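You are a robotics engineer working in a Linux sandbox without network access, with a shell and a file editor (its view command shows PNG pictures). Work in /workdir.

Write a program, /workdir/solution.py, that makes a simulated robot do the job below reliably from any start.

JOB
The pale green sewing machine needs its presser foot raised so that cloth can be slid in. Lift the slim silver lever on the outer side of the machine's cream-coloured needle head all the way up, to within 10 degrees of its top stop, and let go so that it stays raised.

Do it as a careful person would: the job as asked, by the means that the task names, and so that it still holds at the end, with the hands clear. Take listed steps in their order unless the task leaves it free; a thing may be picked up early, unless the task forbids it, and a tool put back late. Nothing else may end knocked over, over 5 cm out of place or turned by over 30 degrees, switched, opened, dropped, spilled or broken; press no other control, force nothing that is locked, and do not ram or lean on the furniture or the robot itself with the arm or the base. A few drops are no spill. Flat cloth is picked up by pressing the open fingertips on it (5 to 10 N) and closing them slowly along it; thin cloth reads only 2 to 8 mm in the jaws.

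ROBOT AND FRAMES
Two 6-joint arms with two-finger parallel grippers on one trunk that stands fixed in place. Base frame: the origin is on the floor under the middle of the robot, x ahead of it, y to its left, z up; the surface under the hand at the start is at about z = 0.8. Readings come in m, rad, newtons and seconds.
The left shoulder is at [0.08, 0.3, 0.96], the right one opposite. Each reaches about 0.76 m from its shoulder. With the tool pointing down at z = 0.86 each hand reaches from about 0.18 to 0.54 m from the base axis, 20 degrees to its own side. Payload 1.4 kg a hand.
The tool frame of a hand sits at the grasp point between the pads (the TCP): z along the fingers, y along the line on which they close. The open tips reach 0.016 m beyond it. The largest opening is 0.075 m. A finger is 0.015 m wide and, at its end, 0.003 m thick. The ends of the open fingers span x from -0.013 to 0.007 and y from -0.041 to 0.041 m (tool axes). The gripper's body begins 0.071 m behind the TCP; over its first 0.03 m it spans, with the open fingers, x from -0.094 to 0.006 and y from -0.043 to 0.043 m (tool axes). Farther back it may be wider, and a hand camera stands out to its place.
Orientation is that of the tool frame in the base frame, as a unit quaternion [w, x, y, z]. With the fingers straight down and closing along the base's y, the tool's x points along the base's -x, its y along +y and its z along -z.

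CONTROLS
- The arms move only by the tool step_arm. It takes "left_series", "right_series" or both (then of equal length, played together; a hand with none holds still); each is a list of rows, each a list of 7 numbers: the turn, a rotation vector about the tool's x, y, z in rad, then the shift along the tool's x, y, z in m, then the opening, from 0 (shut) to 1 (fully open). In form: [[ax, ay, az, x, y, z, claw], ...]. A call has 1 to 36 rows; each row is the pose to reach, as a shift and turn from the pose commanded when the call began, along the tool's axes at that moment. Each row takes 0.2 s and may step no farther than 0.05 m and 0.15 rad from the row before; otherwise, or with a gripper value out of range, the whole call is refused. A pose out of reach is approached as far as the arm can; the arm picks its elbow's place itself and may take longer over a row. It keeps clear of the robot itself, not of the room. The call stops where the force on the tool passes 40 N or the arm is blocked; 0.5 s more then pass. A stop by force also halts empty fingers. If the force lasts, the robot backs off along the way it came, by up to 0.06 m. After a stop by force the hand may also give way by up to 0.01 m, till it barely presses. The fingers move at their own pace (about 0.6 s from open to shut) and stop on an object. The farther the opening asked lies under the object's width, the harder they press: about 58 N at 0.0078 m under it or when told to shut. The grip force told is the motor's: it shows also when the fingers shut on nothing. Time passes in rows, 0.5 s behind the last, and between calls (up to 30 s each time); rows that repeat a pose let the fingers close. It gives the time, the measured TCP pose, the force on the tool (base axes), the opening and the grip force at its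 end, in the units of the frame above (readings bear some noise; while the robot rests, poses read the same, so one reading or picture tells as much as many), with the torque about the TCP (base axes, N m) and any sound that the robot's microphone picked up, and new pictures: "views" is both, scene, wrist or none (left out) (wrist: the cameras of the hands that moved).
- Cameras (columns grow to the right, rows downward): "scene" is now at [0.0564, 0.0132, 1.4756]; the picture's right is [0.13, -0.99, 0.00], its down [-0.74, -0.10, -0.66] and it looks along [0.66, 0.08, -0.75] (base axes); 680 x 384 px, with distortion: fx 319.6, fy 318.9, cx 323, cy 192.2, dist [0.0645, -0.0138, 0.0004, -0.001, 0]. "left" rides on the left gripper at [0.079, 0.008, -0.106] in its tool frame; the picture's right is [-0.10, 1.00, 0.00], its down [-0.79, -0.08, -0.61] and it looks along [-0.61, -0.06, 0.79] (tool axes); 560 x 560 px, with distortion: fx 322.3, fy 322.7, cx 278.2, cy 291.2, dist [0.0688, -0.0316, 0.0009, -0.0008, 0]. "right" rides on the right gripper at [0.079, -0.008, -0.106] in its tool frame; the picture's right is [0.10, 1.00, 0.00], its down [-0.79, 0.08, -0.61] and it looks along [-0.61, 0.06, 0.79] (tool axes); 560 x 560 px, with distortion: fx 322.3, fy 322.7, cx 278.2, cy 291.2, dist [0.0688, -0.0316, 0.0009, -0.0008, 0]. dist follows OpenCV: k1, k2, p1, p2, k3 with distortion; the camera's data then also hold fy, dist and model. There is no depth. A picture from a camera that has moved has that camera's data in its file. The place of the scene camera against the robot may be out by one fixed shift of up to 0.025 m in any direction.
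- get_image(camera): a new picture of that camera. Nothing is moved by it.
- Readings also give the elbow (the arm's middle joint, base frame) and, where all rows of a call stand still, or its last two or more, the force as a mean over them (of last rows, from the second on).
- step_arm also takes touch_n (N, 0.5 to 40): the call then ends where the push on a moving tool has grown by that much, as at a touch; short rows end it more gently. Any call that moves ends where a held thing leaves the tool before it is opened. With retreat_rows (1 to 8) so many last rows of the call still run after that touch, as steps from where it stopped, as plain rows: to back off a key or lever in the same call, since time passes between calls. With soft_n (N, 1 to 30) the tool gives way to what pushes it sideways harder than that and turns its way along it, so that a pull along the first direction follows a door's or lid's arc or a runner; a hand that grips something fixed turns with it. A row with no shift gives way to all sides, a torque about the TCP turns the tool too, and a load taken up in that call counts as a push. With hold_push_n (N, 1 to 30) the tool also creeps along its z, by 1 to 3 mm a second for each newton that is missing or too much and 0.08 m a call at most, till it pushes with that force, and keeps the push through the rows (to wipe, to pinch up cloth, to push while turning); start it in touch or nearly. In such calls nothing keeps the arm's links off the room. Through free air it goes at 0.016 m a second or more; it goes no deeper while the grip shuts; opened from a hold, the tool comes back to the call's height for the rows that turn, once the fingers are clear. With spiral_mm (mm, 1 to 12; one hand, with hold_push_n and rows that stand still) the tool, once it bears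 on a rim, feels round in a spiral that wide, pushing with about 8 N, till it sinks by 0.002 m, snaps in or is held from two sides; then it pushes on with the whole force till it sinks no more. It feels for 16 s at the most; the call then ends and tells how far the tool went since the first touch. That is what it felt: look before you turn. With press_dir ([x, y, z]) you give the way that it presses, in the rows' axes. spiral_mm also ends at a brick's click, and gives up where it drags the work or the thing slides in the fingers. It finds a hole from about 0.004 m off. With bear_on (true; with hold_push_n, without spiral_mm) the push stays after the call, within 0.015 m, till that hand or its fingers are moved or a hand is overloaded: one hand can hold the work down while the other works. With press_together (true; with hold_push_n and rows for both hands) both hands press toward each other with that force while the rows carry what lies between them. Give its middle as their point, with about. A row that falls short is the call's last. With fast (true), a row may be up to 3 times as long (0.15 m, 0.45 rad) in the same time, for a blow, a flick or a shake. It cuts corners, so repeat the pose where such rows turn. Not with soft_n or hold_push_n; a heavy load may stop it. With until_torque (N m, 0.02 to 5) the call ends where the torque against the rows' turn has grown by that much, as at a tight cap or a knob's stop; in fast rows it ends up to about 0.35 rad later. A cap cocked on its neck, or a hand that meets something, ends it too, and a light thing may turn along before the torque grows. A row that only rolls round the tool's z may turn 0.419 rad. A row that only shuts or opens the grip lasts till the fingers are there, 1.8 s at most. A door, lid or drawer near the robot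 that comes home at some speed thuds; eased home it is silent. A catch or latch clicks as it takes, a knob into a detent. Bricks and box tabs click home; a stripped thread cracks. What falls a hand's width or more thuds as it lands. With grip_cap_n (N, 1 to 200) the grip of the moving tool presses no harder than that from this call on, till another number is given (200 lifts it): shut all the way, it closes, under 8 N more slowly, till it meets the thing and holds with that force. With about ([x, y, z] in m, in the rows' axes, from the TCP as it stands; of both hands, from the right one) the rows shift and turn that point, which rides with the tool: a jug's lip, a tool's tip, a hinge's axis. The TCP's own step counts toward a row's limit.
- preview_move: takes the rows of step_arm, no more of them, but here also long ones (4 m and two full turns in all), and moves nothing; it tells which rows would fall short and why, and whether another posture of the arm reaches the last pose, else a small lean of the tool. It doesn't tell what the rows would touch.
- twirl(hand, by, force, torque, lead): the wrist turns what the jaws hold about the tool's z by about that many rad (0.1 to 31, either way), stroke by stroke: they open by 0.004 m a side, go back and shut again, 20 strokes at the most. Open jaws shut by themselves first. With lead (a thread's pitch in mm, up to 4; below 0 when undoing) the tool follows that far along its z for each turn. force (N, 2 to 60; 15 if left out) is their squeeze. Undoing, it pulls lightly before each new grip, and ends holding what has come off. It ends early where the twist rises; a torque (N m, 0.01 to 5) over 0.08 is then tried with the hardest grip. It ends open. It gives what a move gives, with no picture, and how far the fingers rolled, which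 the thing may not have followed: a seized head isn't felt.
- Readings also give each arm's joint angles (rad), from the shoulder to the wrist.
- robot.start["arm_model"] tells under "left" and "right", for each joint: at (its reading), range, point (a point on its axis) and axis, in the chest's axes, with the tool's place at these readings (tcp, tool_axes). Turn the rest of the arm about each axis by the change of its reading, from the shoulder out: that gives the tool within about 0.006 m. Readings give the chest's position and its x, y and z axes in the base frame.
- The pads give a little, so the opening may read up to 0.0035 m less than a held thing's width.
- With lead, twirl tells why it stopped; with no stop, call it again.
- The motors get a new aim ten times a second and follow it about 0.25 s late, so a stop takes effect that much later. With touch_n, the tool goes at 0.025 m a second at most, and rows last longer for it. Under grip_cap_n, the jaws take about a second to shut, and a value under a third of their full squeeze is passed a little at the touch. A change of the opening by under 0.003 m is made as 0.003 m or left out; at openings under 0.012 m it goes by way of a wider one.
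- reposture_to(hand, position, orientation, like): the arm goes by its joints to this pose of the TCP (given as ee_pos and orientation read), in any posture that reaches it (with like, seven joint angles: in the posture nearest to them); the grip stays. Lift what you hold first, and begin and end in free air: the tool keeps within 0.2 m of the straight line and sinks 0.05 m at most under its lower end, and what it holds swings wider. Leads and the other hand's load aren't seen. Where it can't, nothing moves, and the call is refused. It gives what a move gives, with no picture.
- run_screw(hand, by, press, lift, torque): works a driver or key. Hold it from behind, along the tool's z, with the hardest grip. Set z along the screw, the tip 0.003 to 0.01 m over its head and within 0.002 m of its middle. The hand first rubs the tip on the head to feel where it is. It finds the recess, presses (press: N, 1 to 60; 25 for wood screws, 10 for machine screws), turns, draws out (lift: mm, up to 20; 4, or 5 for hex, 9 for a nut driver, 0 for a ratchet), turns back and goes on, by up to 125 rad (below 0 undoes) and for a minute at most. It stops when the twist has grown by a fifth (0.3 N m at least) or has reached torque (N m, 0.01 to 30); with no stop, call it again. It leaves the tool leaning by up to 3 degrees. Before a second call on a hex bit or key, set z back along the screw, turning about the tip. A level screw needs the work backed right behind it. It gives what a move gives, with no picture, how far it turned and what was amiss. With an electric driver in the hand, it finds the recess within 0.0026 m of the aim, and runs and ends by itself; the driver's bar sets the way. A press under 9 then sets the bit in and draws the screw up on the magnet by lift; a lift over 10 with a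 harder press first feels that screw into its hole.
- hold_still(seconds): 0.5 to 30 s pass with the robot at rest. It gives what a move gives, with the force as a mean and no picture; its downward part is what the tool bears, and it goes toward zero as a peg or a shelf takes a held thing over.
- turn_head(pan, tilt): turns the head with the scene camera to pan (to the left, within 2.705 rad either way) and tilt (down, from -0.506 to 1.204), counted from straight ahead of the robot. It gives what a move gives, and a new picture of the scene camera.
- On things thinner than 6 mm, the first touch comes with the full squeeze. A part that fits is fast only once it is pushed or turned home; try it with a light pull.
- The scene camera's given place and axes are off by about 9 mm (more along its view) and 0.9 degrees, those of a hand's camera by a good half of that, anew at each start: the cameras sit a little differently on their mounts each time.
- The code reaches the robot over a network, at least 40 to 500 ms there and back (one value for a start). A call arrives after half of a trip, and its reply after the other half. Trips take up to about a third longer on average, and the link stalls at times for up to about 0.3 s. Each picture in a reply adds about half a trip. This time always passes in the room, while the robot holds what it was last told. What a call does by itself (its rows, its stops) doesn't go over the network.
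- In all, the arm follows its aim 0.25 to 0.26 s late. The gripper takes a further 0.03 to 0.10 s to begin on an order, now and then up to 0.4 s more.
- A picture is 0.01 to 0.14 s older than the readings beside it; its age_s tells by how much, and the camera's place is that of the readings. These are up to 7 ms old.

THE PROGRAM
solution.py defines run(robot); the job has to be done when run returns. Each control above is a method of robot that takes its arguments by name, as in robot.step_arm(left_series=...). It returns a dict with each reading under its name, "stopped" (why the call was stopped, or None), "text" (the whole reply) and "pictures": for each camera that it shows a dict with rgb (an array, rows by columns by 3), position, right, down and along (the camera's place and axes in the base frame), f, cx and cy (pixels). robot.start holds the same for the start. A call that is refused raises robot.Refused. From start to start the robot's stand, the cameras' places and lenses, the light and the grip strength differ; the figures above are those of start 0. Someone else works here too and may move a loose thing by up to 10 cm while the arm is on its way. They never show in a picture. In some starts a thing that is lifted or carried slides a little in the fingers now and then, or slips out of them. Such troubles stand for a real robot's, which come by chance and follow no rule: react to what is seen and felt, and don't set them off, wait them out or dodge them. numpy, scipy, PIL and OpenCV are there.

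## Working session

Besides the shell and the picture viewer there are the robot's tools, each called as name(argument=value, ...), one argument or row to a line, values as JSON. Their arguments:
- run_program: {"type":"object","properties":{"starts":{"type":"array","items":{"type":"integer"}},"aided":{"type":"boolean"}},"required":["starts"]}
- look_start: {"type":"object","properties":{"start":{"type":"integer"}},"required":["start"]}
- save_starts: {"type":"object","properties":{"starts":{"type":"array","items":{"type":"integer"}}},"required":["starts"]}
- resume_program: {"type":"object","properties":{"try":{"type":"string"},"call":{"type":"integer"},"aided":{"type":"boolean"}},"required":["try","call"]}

Start 0 reads:
time_s: 0.0
left_ee_pos: [0.3968, 0.3012, 0.8858]
left_orientation: [0.0, 0.003, 1.0, 0.003]
left_contact_force: [0.3, -1.0, -0.7]
left_moment: [0.02, -0.01, -0.01]
left_finger_gap: 0.075
left_grasp_force: 0.1
left_joint angles: [0.0, 0.466, 0.0, 1.627, 1.051, 1.578, -0.005]
left_elbow: [0.1979, 0.2999, 1.196]
right_ee_pos: [0.3955, -0.2996, 0.884]
right_orientation: [-0.003, -0.005, 1.0, -0.003]
right_contact_force: [0.4, -0.2, -0.1]
right_moment: [-0.03, -0.01, 0.04]
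right_finger_gap: 0.075
right_grasp_force: 0.1
right_joint angles: [0.005, 0.468, 0.0, 1.63, 1.049, 1.578, -0.005]
right_elbow: [0.199, -0.2989, 1.1961]
chest position: [-0.0001, 0.0, 0.9601]
chest axes: [[1.0, 0.0, 0.0], [0.0, 1.0, 0.0], [0.0, 0.0, 1.0]]
head pan, tilt: [0.127, 0.848]
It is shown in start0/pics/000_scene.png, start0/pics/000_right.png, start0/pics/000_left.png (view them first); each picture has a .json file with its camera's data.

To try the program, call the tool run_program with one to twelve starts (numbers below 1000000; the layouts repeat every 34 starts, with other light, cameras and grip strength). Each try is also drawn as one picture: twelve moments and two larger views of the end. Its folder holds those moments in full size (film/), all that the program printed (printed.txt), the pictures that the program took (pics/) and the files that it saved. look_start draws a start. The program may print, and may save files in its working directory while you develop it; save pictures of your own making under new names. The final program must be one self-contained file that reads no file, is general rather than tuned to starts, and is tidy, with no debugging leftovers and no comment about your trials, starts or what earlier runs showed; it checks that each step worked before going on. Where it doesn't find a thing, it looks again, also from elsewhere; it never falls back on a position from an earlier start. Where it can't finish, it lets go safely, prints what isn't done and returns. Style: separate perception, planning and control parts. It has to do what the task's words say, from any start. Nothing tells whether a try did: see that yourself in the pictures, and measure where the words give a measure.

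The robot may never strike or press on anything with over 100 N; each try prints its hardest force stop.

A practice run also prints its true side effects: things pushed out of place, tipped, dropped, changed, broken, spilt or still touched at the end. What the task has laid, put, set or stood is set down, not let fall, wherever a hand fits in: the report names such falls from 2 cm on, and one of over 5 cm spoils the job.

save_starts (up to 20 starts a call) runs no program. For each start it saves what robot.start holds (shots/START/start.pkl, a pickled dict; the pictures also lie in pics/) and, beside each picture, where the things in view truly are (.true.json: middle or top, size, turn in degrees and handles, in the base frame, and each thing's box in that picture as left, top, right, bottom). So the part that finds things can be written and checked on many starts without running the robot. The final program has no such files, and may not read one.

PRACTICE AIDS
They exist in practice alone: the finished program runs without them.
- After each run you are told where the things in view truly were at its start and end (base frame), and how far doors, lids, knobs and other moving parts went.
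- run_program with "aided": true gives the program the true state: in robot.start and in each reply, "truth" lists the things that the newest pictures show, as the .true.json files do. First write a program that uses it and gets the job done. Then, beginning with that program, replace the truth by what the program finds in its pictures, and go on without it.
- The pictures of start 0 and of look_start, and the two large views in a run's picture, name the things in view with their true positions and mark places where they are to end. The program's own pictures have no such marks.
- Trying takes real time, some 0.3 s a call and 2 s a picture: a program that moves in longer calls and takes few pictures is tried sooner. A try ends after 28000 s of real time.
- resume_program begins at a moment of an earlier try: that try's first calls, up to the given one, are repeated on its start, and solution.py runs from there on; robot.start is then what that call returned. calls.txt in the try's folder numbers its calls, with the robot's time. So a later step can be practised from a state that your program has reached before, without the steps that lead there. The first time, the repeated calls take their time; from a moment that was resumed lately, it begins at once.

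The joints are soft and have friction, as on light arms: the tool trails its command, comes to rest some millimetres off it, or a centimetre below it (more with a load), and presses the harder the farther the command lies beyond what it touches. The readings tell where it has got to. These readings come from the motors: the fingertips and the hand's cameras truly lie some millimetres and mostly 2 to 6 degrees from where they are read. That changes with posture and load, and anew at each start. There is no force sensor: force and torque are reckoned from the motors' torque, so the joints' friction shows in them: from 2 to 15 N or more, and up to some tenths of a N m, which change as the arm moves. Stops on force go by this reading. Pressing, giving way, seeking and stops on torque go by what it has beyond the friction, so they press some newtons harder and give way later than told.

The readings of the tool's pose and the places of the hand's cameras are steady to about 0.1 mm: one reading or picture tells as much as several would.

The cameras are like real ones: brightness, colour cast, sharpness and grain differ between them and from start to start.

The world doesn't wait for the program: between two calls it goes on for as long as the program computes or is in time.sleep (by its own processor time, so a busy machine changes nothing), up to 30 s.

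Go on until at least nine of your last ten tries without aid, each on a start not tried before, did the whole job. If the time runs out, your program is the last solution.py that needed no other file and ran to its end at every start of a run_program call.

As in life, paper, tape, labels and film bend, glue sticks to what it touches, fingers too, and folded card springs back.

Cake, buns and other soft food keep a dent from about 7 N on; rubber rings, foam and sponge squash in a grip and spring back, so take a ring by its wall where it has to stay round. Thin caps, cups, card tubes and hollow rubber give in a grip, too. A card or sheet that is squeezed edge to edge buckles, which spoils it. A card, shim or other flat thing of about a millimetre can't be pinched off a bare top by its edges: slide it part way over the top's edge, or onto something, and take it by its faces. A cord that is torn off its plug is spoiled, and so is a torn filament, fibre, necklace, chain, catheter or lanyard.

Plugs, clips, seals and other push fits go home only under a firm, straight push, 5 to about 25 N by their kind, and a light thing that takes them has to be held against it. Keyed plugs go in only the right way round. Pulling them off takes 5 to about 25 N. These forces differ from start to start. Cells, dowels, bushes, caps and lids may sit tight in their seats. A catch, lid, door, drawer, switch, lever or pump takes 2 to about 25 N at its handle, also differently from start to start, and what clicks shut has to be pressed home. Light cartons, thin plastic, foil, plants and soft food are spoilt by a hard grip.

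```bash
cd /workdir; ls -laR . | head -50; cat start0/pics/*.json
```

```text
.:
total 16
drwxr-xr-x  4 agent agent 4096 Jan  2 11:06 .
drwxr-xr-x 22 root  root  4096 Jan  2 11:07 ..
drwxr-xr-x  2 agent agent 4096 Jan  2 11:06 pics
drwxr-xr-x  3 agent agent 4096 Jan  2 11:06 start0

./pics:
total 8
drwxr-xr-x 2 agent agent 4096 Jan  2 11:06 .
drwxr-xr-x 4 agent agent 4096 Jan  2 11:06 ..

./start0:
total 12
drwxr-xr-x 3 agent agent 4096 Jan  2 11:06 .
drwxr-xr-x 4 agent agent 4096 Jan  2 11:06 ..
drwxr-xr-x 2 agent agent 4096 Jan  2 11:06 pics

./start0/pics:
total 1124
drwxr-xr-x 2 agent agent   4096 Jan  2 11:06 .
drwxr-xr-x 3 agent agent   4096 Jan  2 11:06 ..
-rw-r--r-- 1 agent agent    276 Jan  1  1970 000_left.json
-rw-r--r-- 1 agent agent 342678 Jan  1  1970 000_left.png
-rw-r--r-- 1 agent agent    279 Jan  1  1970 000_right.json
-rw-r--r-- 1 agent agent 344189 Jan  1  1970 000_right.png
-rw-r--r-- 1 agent agent    276 Jan  1  1970 000_scene.json
-rw-r--r-- 1 agent agent 434262 Jan  1  1970 000_scene.png
{"position": [0.3168, 0.3088, 0.9923], "right": [0.102, 0.9947, 0.0061], "down": [0.7872, -0.0845, 0.611], "along": [0.6083, -0.0575, -0.7916], "f": 322.3, "cx": 278.2, "cy": 291.2, "fy": 322.7, "dist": [0.0688, -0.0316, 0.0009, -0.0008, 0], "model": "radial", "age_s": 0.053}{"position": [0.3179, -0.3091, 0.9911], "right": [-0.1082, 0.9941, -0.0078], "down": [0.7901, 0.0908, 0.6063], "along": [0.6033, 0.0595, -0.7953], "f": 322.3, "cx": 278.2, "cy": 291.2, "fy": 322.7, "dist": [0.0688, -0.0316, 0.0009, -0.0008, 0], "model": "radial", "age_s": 0.037}{"position": [0.0564, 0.0132, 1.4756], "right": [0.1276, -0.9918, 0.0], "down": [-0.7444, -0.0958, -0.6608], "along": [0.6554, 0.0843, -0.7505], "f": 319.6, "cx": 323.0, "cy": 192.2, "fy": 318.9, "dist": [0.0645, -0.0138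, 0.0004, -0.001, 0], "model": "radial", "age_s": 0.049}
```

View /workdir/start0/pics/000_scene.png

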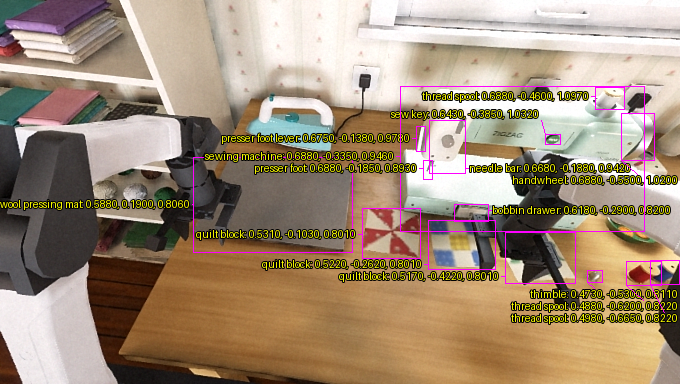

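View /workdir/start0/pics/000_right.png

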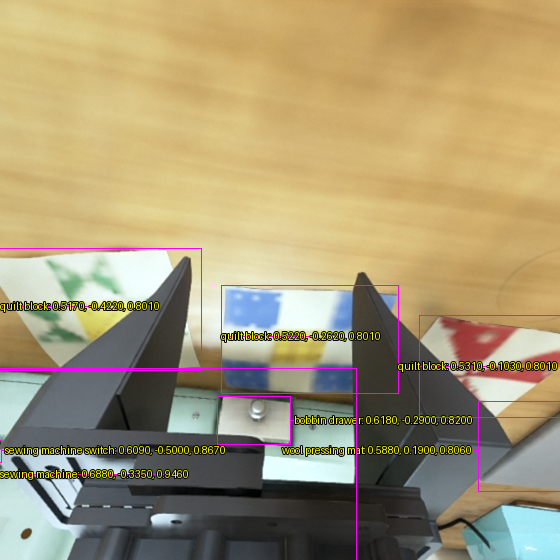

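View /workdir/start0/pics/000_left.png

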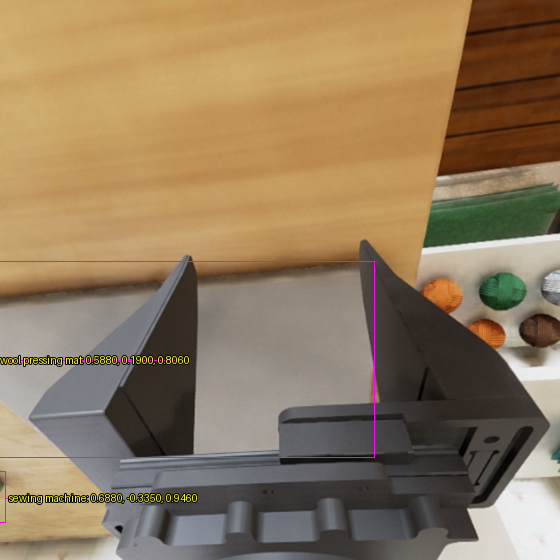

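save_starts(
  starts=[0,1,2,3,4,5,6,7,8,9,10,11,12,13,14,15,16,17,18,19],
)

```text
shots/0: start.pkl, pics/000_scene.true.json, pics/000_right.true.json, pics/000_left.true.json
shots/1: start.pkl, pics/000_scene.true.json, pics/000_right.true.json, pics/000_left.true.json
shots/2: start.pkl, pics/000_scene.true.json, pics/000_right.true.json, pics/000_left.true.json
shots/3: start.pkl, pics/000_scene.true.json, pics/000_right.true.json, pics/000_left.true.json
shots/4: start.pkl, pics/000_scene.true.json, pics/000_right.true.json, pics/000_left.true.json
shots/5: start.pkl, pics/000_scene.true.json, pics/000_right.true.json, pics/000_left.true.json
shots/6: start.pkl, pics/000_scene.true.json, pics/000_right.true.json, pics/000_left.true.json
shots/7: start.pkl, pics/000_scene.true.json, pics/000_right.true.json, pics/000_left.true.json
shots/8: start.pkl, pics/000_scene.true.json, pics/000_right.true.json, pics/000_left.true.json
shots/9: start.pkl, pics/000_scene.true.json, pics/000_right.true.json, pics/000_left.true.json
shots/10: start.pkl, pics/000_scene.true.json, pics/000_right.true.json, pics/000_left.true.json
shots/11: start.pkl, pics/000_scene.true.json, pics/000_right.true.json, pics/000_left.true.json
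shots/12: start.pkl, pics/000_scene.true.json, pics/000_right.true.json, pics/000_left.true.json
shots/13: start.pkl, pics/000_scene.true.json, pics/000_right.true.json, pics/000_left.true.json
shots/14: start.pkl, pics/000_scene.true.json, pics/000_right.true.json, pics/000_left.true.json
shots/15: start.pkl, pics/000_scene.true.json, pics/000_right.true.json, pics/000_left.true.json
shots/16: start.pkl, pics/000_scene.true.json, pics/000_right.true.json, pics/000_left.true.json
shots/17: start.pkl, pics/000_scene.true.json, pics/000_right.true.json, pics/000_left.true.json
shots/18: start.pkl, pics/000_scene.true.json, pics/000_right.true.json, pics/000_left.true.json
shots/19: start.pkl, pics/000_scene.true.json, pics/000_right.true.json, pics/000_left.true.json
```

```bash
cd /workdir; ls shots/0 shots/0/pics; cat shots/0/pics/000_scene.true.json; echo; python -c "
import pickle
d=pickle.load(open('shots/0/start.pkl','rb'))
for k,v in d.items():
    if k=='pictures':
        for c,p in v.items(): print(c,{a:(b if a!='rgb' else b.shape) for a,b in p.items()})
    else: print(k,repr(v))
"; nproc; free -g; python -V; pip list 2>/dev/null
```

```text
shots/0:
pics
start.pkl

shots/0/pics:
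000_left.json
000_left.png
000_left.true.json
000_right.json
000_right.png
000_right.true.json
000_scene.json
000_scene.png
000_scene.true.json
{"time_s": 0.0, "things": [{"name": "presser foot lever", "centre": [0.675, -0.138, 0.978], "handles": [[0.667, -0.138, 0.964]], "moves": "turns", "axis": [0.0, -1.0, 0.0], "pivot": [0.688, -0.14, 1.0], "now": 60.0, "shut_open": [0.0, 60.0], "box": [416, 126, 425, 151]}, {"name": "quilt block", "centre": [0.522, -0.262, 0.801], "corners": [[0.45, -0.202, 0.801], [0.463, -0.329, 0.801], [0.591, -0.322, 0.801], [0.578, -0.194, 0.802]], "top_z": 0.802, "own_corners": [[0.45, -0.202, 0.801], [0.463, -0.329, 0.801], [0.591, -0.322, 0.801], [0.578, -0.194, 0.802]], "lies_open": 1.0, "box": [428, 220, 495, 269]}, {"name": "quilt block", "centre": [0.517, -0.422, 0.801], "corners": [[0.438, -0.37, 0.801], [0.467, -0.495, 0.801], [0.592, -0.472, 0.801], [0.564, -0.347, 0.801]], "top_z": 0.802, "own_corners": [[0.438, -0.37, 0.801], [0.467, -0.495, 0.801], [0.592, -0.472, 0.801], [0.564, -0.347, 0.801]], "lies_open": 1.0, "box": [505, 232, 575, 283]}, {"name": "bobbin drawer", "centre": [0.618, -0.29, 0.82], "handles": [[0.576, -0.29, 0.83], [0.578, -0.29, 0.83]], "moves": "slides", "axis": [-1.0, 0.0, 0.0], "now": 0.0, "shut_open": [0.0, 0.062], "box": [454, 204, 488, 221]}, {"name": "wool pressing mat", "centre": [0.588, 0.19, 0.806], "size": [0.36, 0.27, 0.012], "yaw": -90.0, "tilt": 0, "foot_top_z": [0.8, 0.812], "box": [193, 157, 352, 252]}, {"name": "quilt block", "centre": [0.531, -0.103, 0.801], "corners": [[0.465, -0.162, 0.801], [0.592, -0.17, 0.801], [0.595, -0.042, 0.801], [0.468, -0.034, 0.801]], "top_z": 0.802, "own_corners": [[0.468, -0.034, 0.801], [0.465, -0.162, 0.801], [0.592, -0.17, 0.801], [0.595, -0.042, 0.801]], "lies_open":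 1.0, "box": [362, 208, 420, 258]}, {"name": "thimble", "centre": [0.473, -0.53, 0.811], "size": [0.019, 0.019, 0.022], "yaw": -90.0, "tilt": 0, "foot_top_z": [0.8, 0.822], "box": [587, 270, 602, 282]}, {"name": "sewing machine switch", "centre": [0.609, -0.5, 0.867], "handles": [[0.607, -0.5, 0.872]], "moves": "turns", "axis": [0.0, 1.0, 0.0], "pivot": [0.613, -0.5, 0.858], "now": -0.0, "shut_open": [0.0, 44.0]}, {"name": "needle bar", "centre": [0.668, -0.188, 0.942], "moves": "slides", "axis": [0.0, 0.0, -1.0], "now": -0.0, "shut_open": [0.0, 0.02], "box": [429, 120, 465, 173]}, {"name": "sew key", "centre": [0.643, -0.385, 1.032], "handles": [[0.64, -0.385, 1.032]], "moves": "slides", "axis": [1.0, 0.0, 0.0], "now": -0.0, "shut_open": [0.0, 0.004], "box": [545, 134, 560, 144]}, {"name": "sewing machine", "centre": [0.688, -0.335, 0.946], "size": [0.41, 0.18, 0.293], "yaw": -90.0, "tilt": 0, "foot_top_z": [0.8, 1.092], "box": [400, 86, 644, 231]}, {"name": "presser foot", "centre": [0.688, -0.185, 0.893], "moves": "slides", "axis": [0.0, 0.0, -1.0], "now": 0.011, "shut_open": [0.0, 0.012], "box": [423, 160, 432, 179]}, {"name": "thread spool", "centre": [0.488, -0.62, 0.822], "size": [0.031, 0.031, 0.044], "yaw": -90.0, "tilt": 0, "foot_top_z": [0.8, 0.844], "box": [626, 261, 661, 285]}, {"name": "thread spool", "centre": [0.498, -0.665, 0.822], "size": [0.031, 0.031, 0.044], "yaw": -90.0, "tilt": 0, "foot_top_z": [0.8, 0.844], "box": [650, 260, 679, 284]}, {"name": "thread spool", "centre": [0.688, -0.46, 1.097], "size": [0.031, 0.031, 0.044], "yaw": -90.0, "tilt": 0, "foot_top_z": [1.075, 1.119], "box": [595, 87, 624, 109]}, {"name": "handwheel", "centre": [0.688, -0.55, 1.02], "handles": [[0.688, -0.552, 1.02]], "moves": "turns", "axis": [0.0, -1.0, 0.0], "pivot":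 [0.688, -0.54, 1.02], "now": -0.0, "shut_open": [0.0, 360.0], "box": [621, 113, 654, 160]}]}
stopped None
text 'time_s: 0.0\nleft_ee_pos: [0.3968, 0.3012, 0.8858]\nleft_orientation: [0.0, 0.003, 1.0, 0.003]\nleft_contact_force: [0.3, -1.0, -0.7]\nleft_moment: [0.02, -0.01, -0.01]\nleft_finger_gap: 0.075\nleft_grasp_force: 0.1\nleft_joint angles: [0.0, 0.466, 0.0, 1.627, 1.051, 1.578, -0.005]\nleft_elbow: [0.1979, 0.2999, 1.196]\nright_ee_pos: [0.3955, -0.2996, 0.884]\nright_orientation: [-0.003, -0.005, 1.0, -0.003]\nright_contact_force: [0.4, -0.2, -0.1]\nright_moment: [-0.03, -0.01, 0.04]\nright_finger_gap: 0.075\nright_grasp_force: 0.1\nright_joint angles: [0.005, 0.468, 0.0, 1.63, 1.049, 1.578, -0.005]\nright_elbow: [0.199, -0.2989, 1.1961]\nchest position: [-0.0001, 0.0, 0.9601]\nchest axes: [[1.0, 0.0, 0.0], [0.0, 1.0, 0.0], [0.0, 0.0, 1.0]]\nhead pan, tilt: [0.127, 0.848]'
time_s 0.0
left_ee_pos [0.3968, 0.3012, 0.8858]
left_orientation [0.0, 0.003, 1.0, 0.003]
left_contact_force [0.3, -1.0, -0.7]
left_moment [0.02, -0.01, -0.01]
left_finger_gap 0.075
left_grasp_force 0.1
left_joint angles [0.0, 0.466, 0.0, 1.627, 1.051, 1.578, -0.005]
left_elbow [0.1979, 0.2999, 1.196]
right_ee_pos [0.3955, -0.2996, 0.884]
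right_orientation [-0.003, -0.005, 1.0, -0.003]
right_contact_force [0.4, -0.2, -0.1]
right_moment [-0.03, -0.01, 0.04]
right_finger_gap 0.075
right_grasp_force 0.1
right_joint angles [0.005, 0.468, 0.0, 1.63, 1.049, 1.578, -0.005]
right_elbow [0.199, -0.2989, 1.1961]
chest position [-0.0001, 0.0, 0.9601]
chest axes [[1.0, 0.0, 0.0], [0.0, 1.0, 0.0], [0.0, 0.0, 1.0]]
head pan, tilt [0.127, 0.848]
scene {'position': array([0.0564, 0.0132, 1.4756]), 'right': array([ 0.1276, -0.9918,  0.    ]), 'down': array([-0.7444, -0.0958, -0.6608]), 'along': array([ 0.6554,  0.0843, -0.7505]), 'f': 319.6, 'cx': 323.0, 'cy': 192.2, 'fy': 318.9, 'dist': array([ 0.0645, -0.0138,  0.0004, -0.001 ,  0.    ]), 'model': 'radial', 'age_s': 0.049, 'rgb': (384, 680, 3)}
right {'position': array([ 0.3179, -0.3091,  0.9911]), 'right': array([-0.1082,  0.9941, -0.0078]), 'down': array([0.7901, 0.0908, 0.6063]), 'along': array([ 0.6033,  0.0595, -0.7953]), 'f': 322.3, 'cx': 278.2, 'cy': 291.2, 'fy': 322.7, 'dist': array([ 0.0688, -0.0316,  0.0009, -0.0008,  0.    ]), 'model': 'radial', 'age_s': 0.037, 'rgb': (560, 560, 3)}
left {'position': array([0.3168, 0.3088, 0.9923]), 'right': array([0.102 , 0.9947, 0.0061]), 'down': array([ 0.7872, -0.0845,  0.611 ]), 'along': array([ 0.6083, -0.0575, -0.7916]), 'f': 322.3, 'cx': 278.2, 'cy': 291.2, 'fy': 322.7, 'dist': array([ 0.0688, -0.0316,  0.0009, -0.0008,  0.    ]), 'model': 'radial', 'age_s': 0.053, 'rgb': (560, 560, 3)}
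arm_model {'left': {'at': [0.00017, 0.4653, 0.0, 1.62665, 1.05016, 1.57778, -0.00454], 'range': [[-2.58309, 3.01942], [-1.53589, 2.05949], [0.0, 0.0], [0.03491, 3.05433], [-1.53589, 1.53589], [0.03491, 3.10669], [-2.05949, 2.05949]], 'point': [[0.06, 0.3, -0.0409], [0.08, 0.3, 0.0], [0.08, 0.3, 0.0], [0.1984, 0.3, 0.2359], [0.4408, 0.2999, 0.166], [0.4803, 0.2999, 0.092], [0.4408, 0.3002, 0.0567]], 'axis': [[0.0, 0.0, -1.0], [0.0002, 1.0, 0.0], [0.0, 0.0, 0.0], [0.0002, 1.0, 0.0], [0.0002, 1.0, 0.0], [1.0, -0.0002, -0.0004], [0.0004, -0.0071, 1.0]], 'slides': [False, False, False, False, False, False, False], 'tcp': [0.3967, 0.3013, -0.0743], 'tool_axes': [[-1.0, 0.0048, 0.0004], [0.0048, 1.0, 0.0071], [-0.0004, 0.0071, -1.0]]}, 'right': {'at': [0.00506, 0.4681, 0.0, 1.63031, 1.04912, 1.5783, -0.00541], 'range': [[-2.58309, 3.01942], [-1.53589, 2.05949], [0.0, 0.0], [0.03491, 3.05433], [-1.53589, 1.53589], [0.03491, 3.10669], [-2.05949, 2.05949]], 'point': [[0.06, -0.3, -0.0409], [0.08, -0.2999, 0.0], [0.08, -0.2999, 0.0], [0.1991, -0.2993, 0.2356], [0.441, -0.2981, 0.1641], [0.4801, -0.2979, 0.0899], [0.4404, -0.2984, 0.0548]], 'axis': [[0.0, 0.0, 1.0], [-0.005, 1.0, 0.0], [0.0, 0.0, 0.0], [-0.005, 1.0, 0.0], [-0.005, 1.0, 0.0], [-1.0, -0.005, 0.0059], [-0.0058, -0.0076, -1.0]], 'slides': [False, False, False, False, False, False, False], 'tcp': [0.3956, -0.2998, -0.0759], 'tool_axes': [[-0.9999, -0.0104, 0.0059], [-0.0104, 0.9999, -0.0075], [-0.0058, -0.0076, -1.0]]}}
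2
               total        used        free      shared  buff/cache   available
Mem:               3           0           3           0           0           3
Swap:              0           0           0
Python 3.13.15
```

save_starts(
  starts=[20,21,22,23,24,25,26,27,28,29,30,31,32,33],
)

```text
shots/20: start.pkl, pics/000_scene.true.json, pics/000_right.true.json, pics/000_left.true.json
shots/21: start.pkl, pics/000_scene.true.json, pics/000_right.true.json, pics/000_left.true.json
shots/22: start.pkl, pics/000_scene.true.json, pics/000_right.true.json, pics/000_left.true.json
shots/23: start.pkl, pics/000_scene.true.json, pics/000_right.true.json, pics/000_left.true.json
shots/24: start.pkl, pics/000_scene.true.json, pics/000_right.true.json, pics/000_left.true.json
shots/25: start.pkl, pics/000_scene.true.json, pics/000_right.true.json, pics/000_left.true.json
shots/26: start.pkl, pics/000_scene.true.json, pics/000_right.true.json, pics/000_left.true.json
shots/27: start.pkl, pics/000_scene.true.json, pics/000_right.true.json, pics/000_left.true.json
shots/28: start.pkl, pics/000_scene.true.json, pics/000_right.true.json, pics/000_left.true.json
shots/29: start.pkl, pics/000_scene.true.json, pics/000_right.true.json, pics/000_left.true.json
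shots/30: start.pkl, pics/000_scene.true.json, pics/000_right.true.json, pics/000_left.true.json
shots/31: start.pkl, pics/000_scene.true.json, pics/000_right.true.json, pics/000_left.true.json
shots/32: start.pkl, pics/000_scene.true.json, pics/000_right.true.json, pics/000_left.true.json
shots/33: start.pkl, pics/000_scene.true.json, pics/000_right.true.json, pics/000_left.true.json
```

```bash
cd /workdir; cat > tb.py <<'E'
import json,pickle,glob,os
for s in range(34):
    f=f'shots/{s}/pics/000_scene.true.json'
    if not os.path.exists(f): continue
    t=json.load(open(f))['things']
    d=pickle.load(open(f'shots/{s}/start.pkl','rb'))
    L=[x for x in t if x['name']=='presser foot lever']
    M=[x for x in t if x['name']=='sewing machine']
    print(s, [(l['pivot'],l['handles'],l['axis'],l['now'],l['shut_open'],l.get('box')) for l in L], [(m['centre'],m['size'],m['yaw']) for m in M], d['head pan, tilt'], d['left_ee_pos'],d['right_ee_pos'])
E
python tb.py
python -c "
from PIL import Image
for k in range(3):
    W=Image.new('RGB',(680*3,384*4))
    for i in range(12):
        s=k*12+i
        if s<34: W.paste(Image.open(f'shots/{s}/pics/000_scene.png'),(680*(i%3),384*(i//3)))
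    W.save(f'pics/m{k}.png')
"
```

```text
0 [([0.688, -0.14, 1.0], [[0.667, -0.138, 0.964]], [0.0, -1.0, 0.0], 60.0, [0.0, 60.0], [416, 126, 425, 151])] [([0.688, -0.335, 0.946], [0.41, 0.18, 0.293], -90.0)] [0.127, 0.848] [0.3968, 0.3012, 0.8858] [0.3955, -0.2996, 0.884]
1 [([0.738, -0.14, 1.0], [[0.717, -0.138, 0.964]], [0.0, -1.0, 0.0], 60.0, [0.0, 60.0], [310, 150, 315, 168])] [([0.738, -0.335, 0.946], [0.41, 0.18, 0.293], -90.0)] [-0.216, 0.812] [0.3974, 0.2975, 0.8856] [0.3973, -0.2998, 0.8841]
2 [([0.738, -0.09, 1.0], [[0.717, -0.088, 0.964]], [0.0, -1.0, 0.0], 60.0, [0.0, 60.0], [301, 151, 306, 171])] [([0.738, -0.285, 0.946], [0.41, 0.18, 0.293], -90.0)] [-0.178, 0.749] [0.3959, 0.303, 0.8848] [0.3963, -0.2996, 0.8839]
3 [([0.688, -0.14, 1.0], [[0.667, -0.138, 0.964]], [0.0, -1.0, 0.0], 60.0, [0.0, 60.0], [321, 200, 326, 221])] [([0.688, -0.335, 0.946], [0.41, 0.18, 0.293], -90.0)] [-0.164, 0.648] [0.3969, 0.2965, 0.8843] [0.396, -0.3028, 0.8842]
4 [([0.738, -0.14, 1.0], [[0.717, -0.138, 0.964]], [0.0, -1.0, 0.0], 60.0, [0.0, 60.0], [295, 163, 302, 182])] [([0.738, -0.335, 0.946], [0.41, 0.18, 0.293], -90.0)] [-0.262, 0.717] [0.3964, 0.3032, 0.8846] [0.3938, -0.2999, 0.8842]
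5 [([0.738, -0.09, 1.0], [[0.717, -0.088, 0.964]], [0.0, -1.0, 0.0], 60.0, [0.0, 60.0], [423, 191, 430, 209])] [([0.738, -0.285, 0.946], [0.41, 0.18, 0.293], -90.0)] [0.298, 0.674] [0.3975, 0.3032, 0.8848] [0.3963, -0.2991, 0.8841]
6 [([0.688, -0.14, 1.0], [[0.667, -0.138, 0.964]], [0.0, -1.0, 0.0], 60.0, [0.0, 60.0], [225, 173, 234, 191])] [([0.688, -0.335, 0.946], [0.41, 0.18, 0.293], -90.0)] [-0.546, 0.747] [0.3976, 0.3007, 0.8852] [0.3976, -0.2994, 0.8841]
7 [([0.738, -0.14, 1.0], [[0.717, -0.138, 0.964]], [0.0, -1.0, 0.0], 60.0, [0.0, 60.0], [384, 175, 389, 195])] [([0.738, -0.335, 0.946], [0.41, 0.18, 0.293], -90.0)] [0.072, 0.691] [0.3971, 0.3, 0.8857] [0.3981, -0.3001, 0.8843]
8 [([0.738, -0.09, 1.0], [[0.717, -0.088, 0.964]], [0.0, -1.0, 0.0], 60.0, [0.0, 60.0], [250, 127, 258, 148])] [([0.738, -0.285, 0.946], [0.41, 0.18, 0.293], -90.0)] [-0.393, 0.824] [0.3969, 0.2996, 0.885] [0.3979, -0.2996, 0.8844]
9 [([0.688, -0.14, 1.0], [[0.667, -0.138, 0.964]], [0.0, -1.0, 0.0], 60.0, [0.0, 60.0], [314, 183, 319, 200])] [([0.688, -0.335, 0.946], [0.41, 0.18, 0.293], -90.0)] [-0.208, 0.7] [0.3978, 0.2994, 0.8862] [0.3938, -0.3026, 0.885]
10 [([0.738, -0.14, 1.0], [[0.717, -0.138, 0.964]], [0.0, -1.0, 0.0], 60.0, [0.0, 60.0], [403, 139, 410, 157])] [([0.738, -0.335, 0.946], [0.41, 0.18, 0.293], -90.0)] [0.161, 0.84] [0.3975, 0.2977, 0.8851] [0.3977, -0.2997, 0.884]
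11 [([0.738, -0.09, 1.0], [[0.717, -0.088, 0.964]], [0.0, -1.0, 0.0], 60.0, [0.0, 60.0], [356, 222, 360, 242])] [([0.738, -0.285, 0.946], [0.41, 0.18, 0.293], -90.0)] [0.014, 0.546] [0.3978, 0.2969, 0.8859] [0.3939, -0.3003, 0.8843]
12 [([0.688, -0.14, 1.0], [[0.667, -0.138, 0.964]], [0.0, -1.0, 0.0], 60.0, [0.0, 60.0], [419, 185, 427, 205])] [([0.688, -0.335, 0.946], [0.41, 0.18, 0.293], -90.0)] [0.251, 0.731] [0.3978, 0.3003, 0.8853] [0.3975, -0.2991, 0.8842]
13 [([0.738, -0.14, 1.0], [[0.717, -0.138, 0.964]], [0.0, -1.0, 0.0], 60.0, [0.0, 60.0], [290, 168, 297, 188])] [([0.738, -0.335, 0.946], [0.41, 0.18, 0.293], -90.0)] [-0.271, 0.684] [0.3937, 0.2996, 0.8909] [0.3967, -0.2999, 0.8841]
14 [([0.738, -0.09, 1.0], [[0.717, -0.088, 0.964]], [0.0, -1.0, 0.0], 60.0, [0.0, 60.0], [332, 168, 337, 191])] [([0.738, -0.285, 0.946], [0.41, 0.18, 0.293], -90.0)] [-0.087, 0.688] [0.397, 0.2987, 0.8846] [0.3966, -0.2998, 0.8844]
15 [([0.688, -0.14, 1.0], [[0.667, -0.138, 0.964]], [0.0, -1.0, 0.0], 60.0, [0.0, 60.0], [438, 180, 447, 199])] [([0.688, -0.335, 0.946], [0.41, 0.18, 0.293], -90.0)] [0.319, 0.731] [0.3981, 0.2987, 0.8855] [0.3964, -0.2993, 0.8839]
16 [([0.738, -0.14, 1.0], [[0.717, -0.138, 0.964]], [0.0, -1.0, 0.0], 60.0, [0.0, 60.0], [335, 246, 339, 264])] [([0.738, -0.335, 0.946], [0.41, 0.18, 0.293], -90.0)] [-0.136, 0.443] [0.3972, 0.3026, 0.8857] [0.3931, -0.3035, 0.8843]
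17 [([0.738, -0.09, 1.0], [[0.717, -0.088, 0.964]], [0.0, -1.0, 0.0], 60.0, [0.0, 60.0], [381, 207, 387, 230])] [([0.738, -0.285, 0.946], [0.41, 0.18, 0.293], -90.0)] [0.098, 0.607] [0.3965, 0.2995, 0.8853] [0.3982, -0.2995, 0.8841]
18 [([0.688, -0.14, 1.0], [[0.667, -0.138, 0.964]], [0.0, -1.0, 0.0], 60.0, [0.0, 60.0], [364, 205, 368, 224])] [([0.688, -0.335, 0.946], [0.41, 0.18, 0.293], -90.0)] [-0.056, 0.627] [0.3966, 0.2996, 0.8851] [0.3979, -0.3029, 0.8843]
19 [([0.738, -0.14, 1.0], [[0.717, -0.138, 0.964]], [0.0, -1.0, 0.0], 60.0, [0.0, 60.0], [287, 230, 293, 251])] [([0.738, -0.335, 0.946], [0.41, 0.18, 0.293], -90.0)] [-0.288, 0.546] [0.393, 0.3028, 0.8899] [0.3982, -0.3015, 0.8846]
20 [([0.738, -0.09, 1.0], [[0.717, -0.088, 0.964]], [0.0, -1.0, 0.0], 60.0, [0.0, 60.0], [286, 110, 293, 128])] [([0.738, -0.285, 0.946], [0.41, 0.18, 0.293], -90.0)] [-0.293, 0.941] [0.3972, 0.2994, 0.8857] [0.3974, -0.3028, 0.8845]
21 [([0.688, -0.14, 1.0], [[0.667, -0.138, 0.964]], [0.0, -1.0, 0.0], 60.0, [0.0, 60.0], [292, 152, 299, 174])] [([0.688, -0.335, 0.946], [0.41, 0.18, 0.293], -90.0)] [-0.265, 0.771] [0.3985, 0.3026, 0.8849] [0.3988, -0.3011, 0.8846]
22 [([0.738, -0.14, 1.0], [[0.717, -0.138, 0.964]], [0.0, -1.0, 0.0], 60.0, [0.0, 60.0], [429, 229, 436, 248])] [([0.738, -0.335, 0.946], [0.41, 0.18, 0.293], -90.0)] [0.283, 0.545] [0.3941, 0.3027, 0.8913] [0.3965, -0.3031, 0.8845]
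23 [([0.738, -0.09, 1.0], [[0.717, -0.088, 0.964]], [0.0, -1.0, 0.0], 60.0, [0.0, 60.0], [392, 218, 397, 237])] [([0.738, -0.285, 0.946], [0.41, 0.18, 0.293], -90.0)] [0.157, 0.545] [0.3959, 0.2987, 0.887] [0.397, -0.3028, 0.8847]
24 [([0.738, -0.14, 1.0], [[0.717, -0.138, 0.964]], [0.0, -1.0, 0.0], 60.0, [0.0, 60.0], [459, 133, 471, 155])] [([0.738, -0.335, 0.946], [0.41, 0.18, 0.293], -90.0)] [0.335, 0.89] [0.3968, 0.2996, 0.8851] [0.3968, -0.3033, 0.8842]
25 [([0.738, -0.09, 1.0], [[0.717, -0.088, 0.964]], [0.0, -1.0, 0.0], 60.0, [0.0, 60.0], [384, 144, 389, 165])] [([0.738, -0.285, 0.946], [0.41, 0.18, 0.293], -90.0)] [0.126, 0.775] [0.399, 0.2972, 0.8851] [0.3981, -0.3011, 0.8838]
26 [([0.738, -0.14, 1.0], [[0.717, -0.138, 0.964]], [0.0, -1.0, 0.0], 60.0, [0.0, 60.0], [309, 130, 316, 153])] [([0.738, -0.335, 0.946], [0.41, 0.18, 0.293], -90.0)] [-0.227, 0.792] [0.398, 0.2974, 0.8853] [0.3967, -0.299, 0.8843]
27 [([0.738, -0.09, 1.0], [[0.717, -0.088, 0.964]], [0.0, -1.0, 0.0], 60.0, [0.0, 60.0], [233, 99, 243, 121])] [([0.738, -0.285, 0.946], [0.41, 0.18, 0.293], -90.0)] [-0.405, 0.92] [0.3976, 0.2999, 0.885] [0.3935, -0.3006, 0.884]
28 [([0.738, -0.14, 1.0], [[0.717, -0.138, 0.964]], [0.0, -1.0, 0.0], 60.0, [0.0, 60.0], [364, 242, 368, 263])] [([0.738, -0.335, 0.946], [0.41, 0.18, 0.293], -90.0)] [-0.005, 0.475] [0.3953, 0.2978, 0.8894] [0.397, -0.2997, 0.884]
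29 [([0.738, -0.09, 1.0], [[0.717, -0.088, 0.964]], [0.0, -1.0, 0.0], 60.0, [0.0, 60.0], [239, 167, 247, 187])] [([0.738, -0.285, 0.946], [0.41, 0.18, 0.293], -90.0)] [-0.405, 0.752] [0.3974, 0.2996, 0.8851] [0.3994, -0.2994, 0.8846]
30 [([0.738, -0.09, 1.0], [[0.717, -0.088, 0.964]], [0.0, -1.0, 0.0], 60.0, [0.0, 60.0], [381, 126, 386, 144])] [([0.738, -0.285, 0.946], [0.41, 0.18, 0.293], -90.0)] [0.145, 0.887] [0.3978, 0.2995, 0.8851] [0.3952, -0.2997, 0.8842]
31 [([0.738, -0.09, 1.0], [[0.717, -0.088, 0.964]], [0.0, -1.0, 0.0], 60.0, [0.0, 60.0], [454, 231, 463, 256])] [([0.738, -0.285, 0.946], [0.41, 0.18, 0.293], -90.0)] [0.312, 0.55] [0.3981, 0.2976, 0.8851] [0.397, -0.3004, 0.8827]
32 [([0.738, -0.09, 1.0], [[0.717, -0.088, 0.964]], [0.0, -1.0, 0.0], 60.0, [0.0, 60.0], [398, 193, 404, 214])] [([0.738, -0.285, 0.946], [0.41, 0.18, 0.293], -90.0)] [0.155, 0.646] [0.3971, 0.3004, 0.8853] [0.3979, -0.3009, 0.8843]
33 [([0.738, -0.09, 1.0], [[0.717, -0.088, 0.964]], [0.0, -1.0, 0.0], 60.0, [0.0, 60.0], [426, 192, 433, 214])] [([0.738, -0.285, 0.946], [0.41, 0.18, 0.293], -90.0)] [0.257, 0.681] [0.3995, 0.3011, 0.8848] [0.3983, -0.3029, 0.8843]
```

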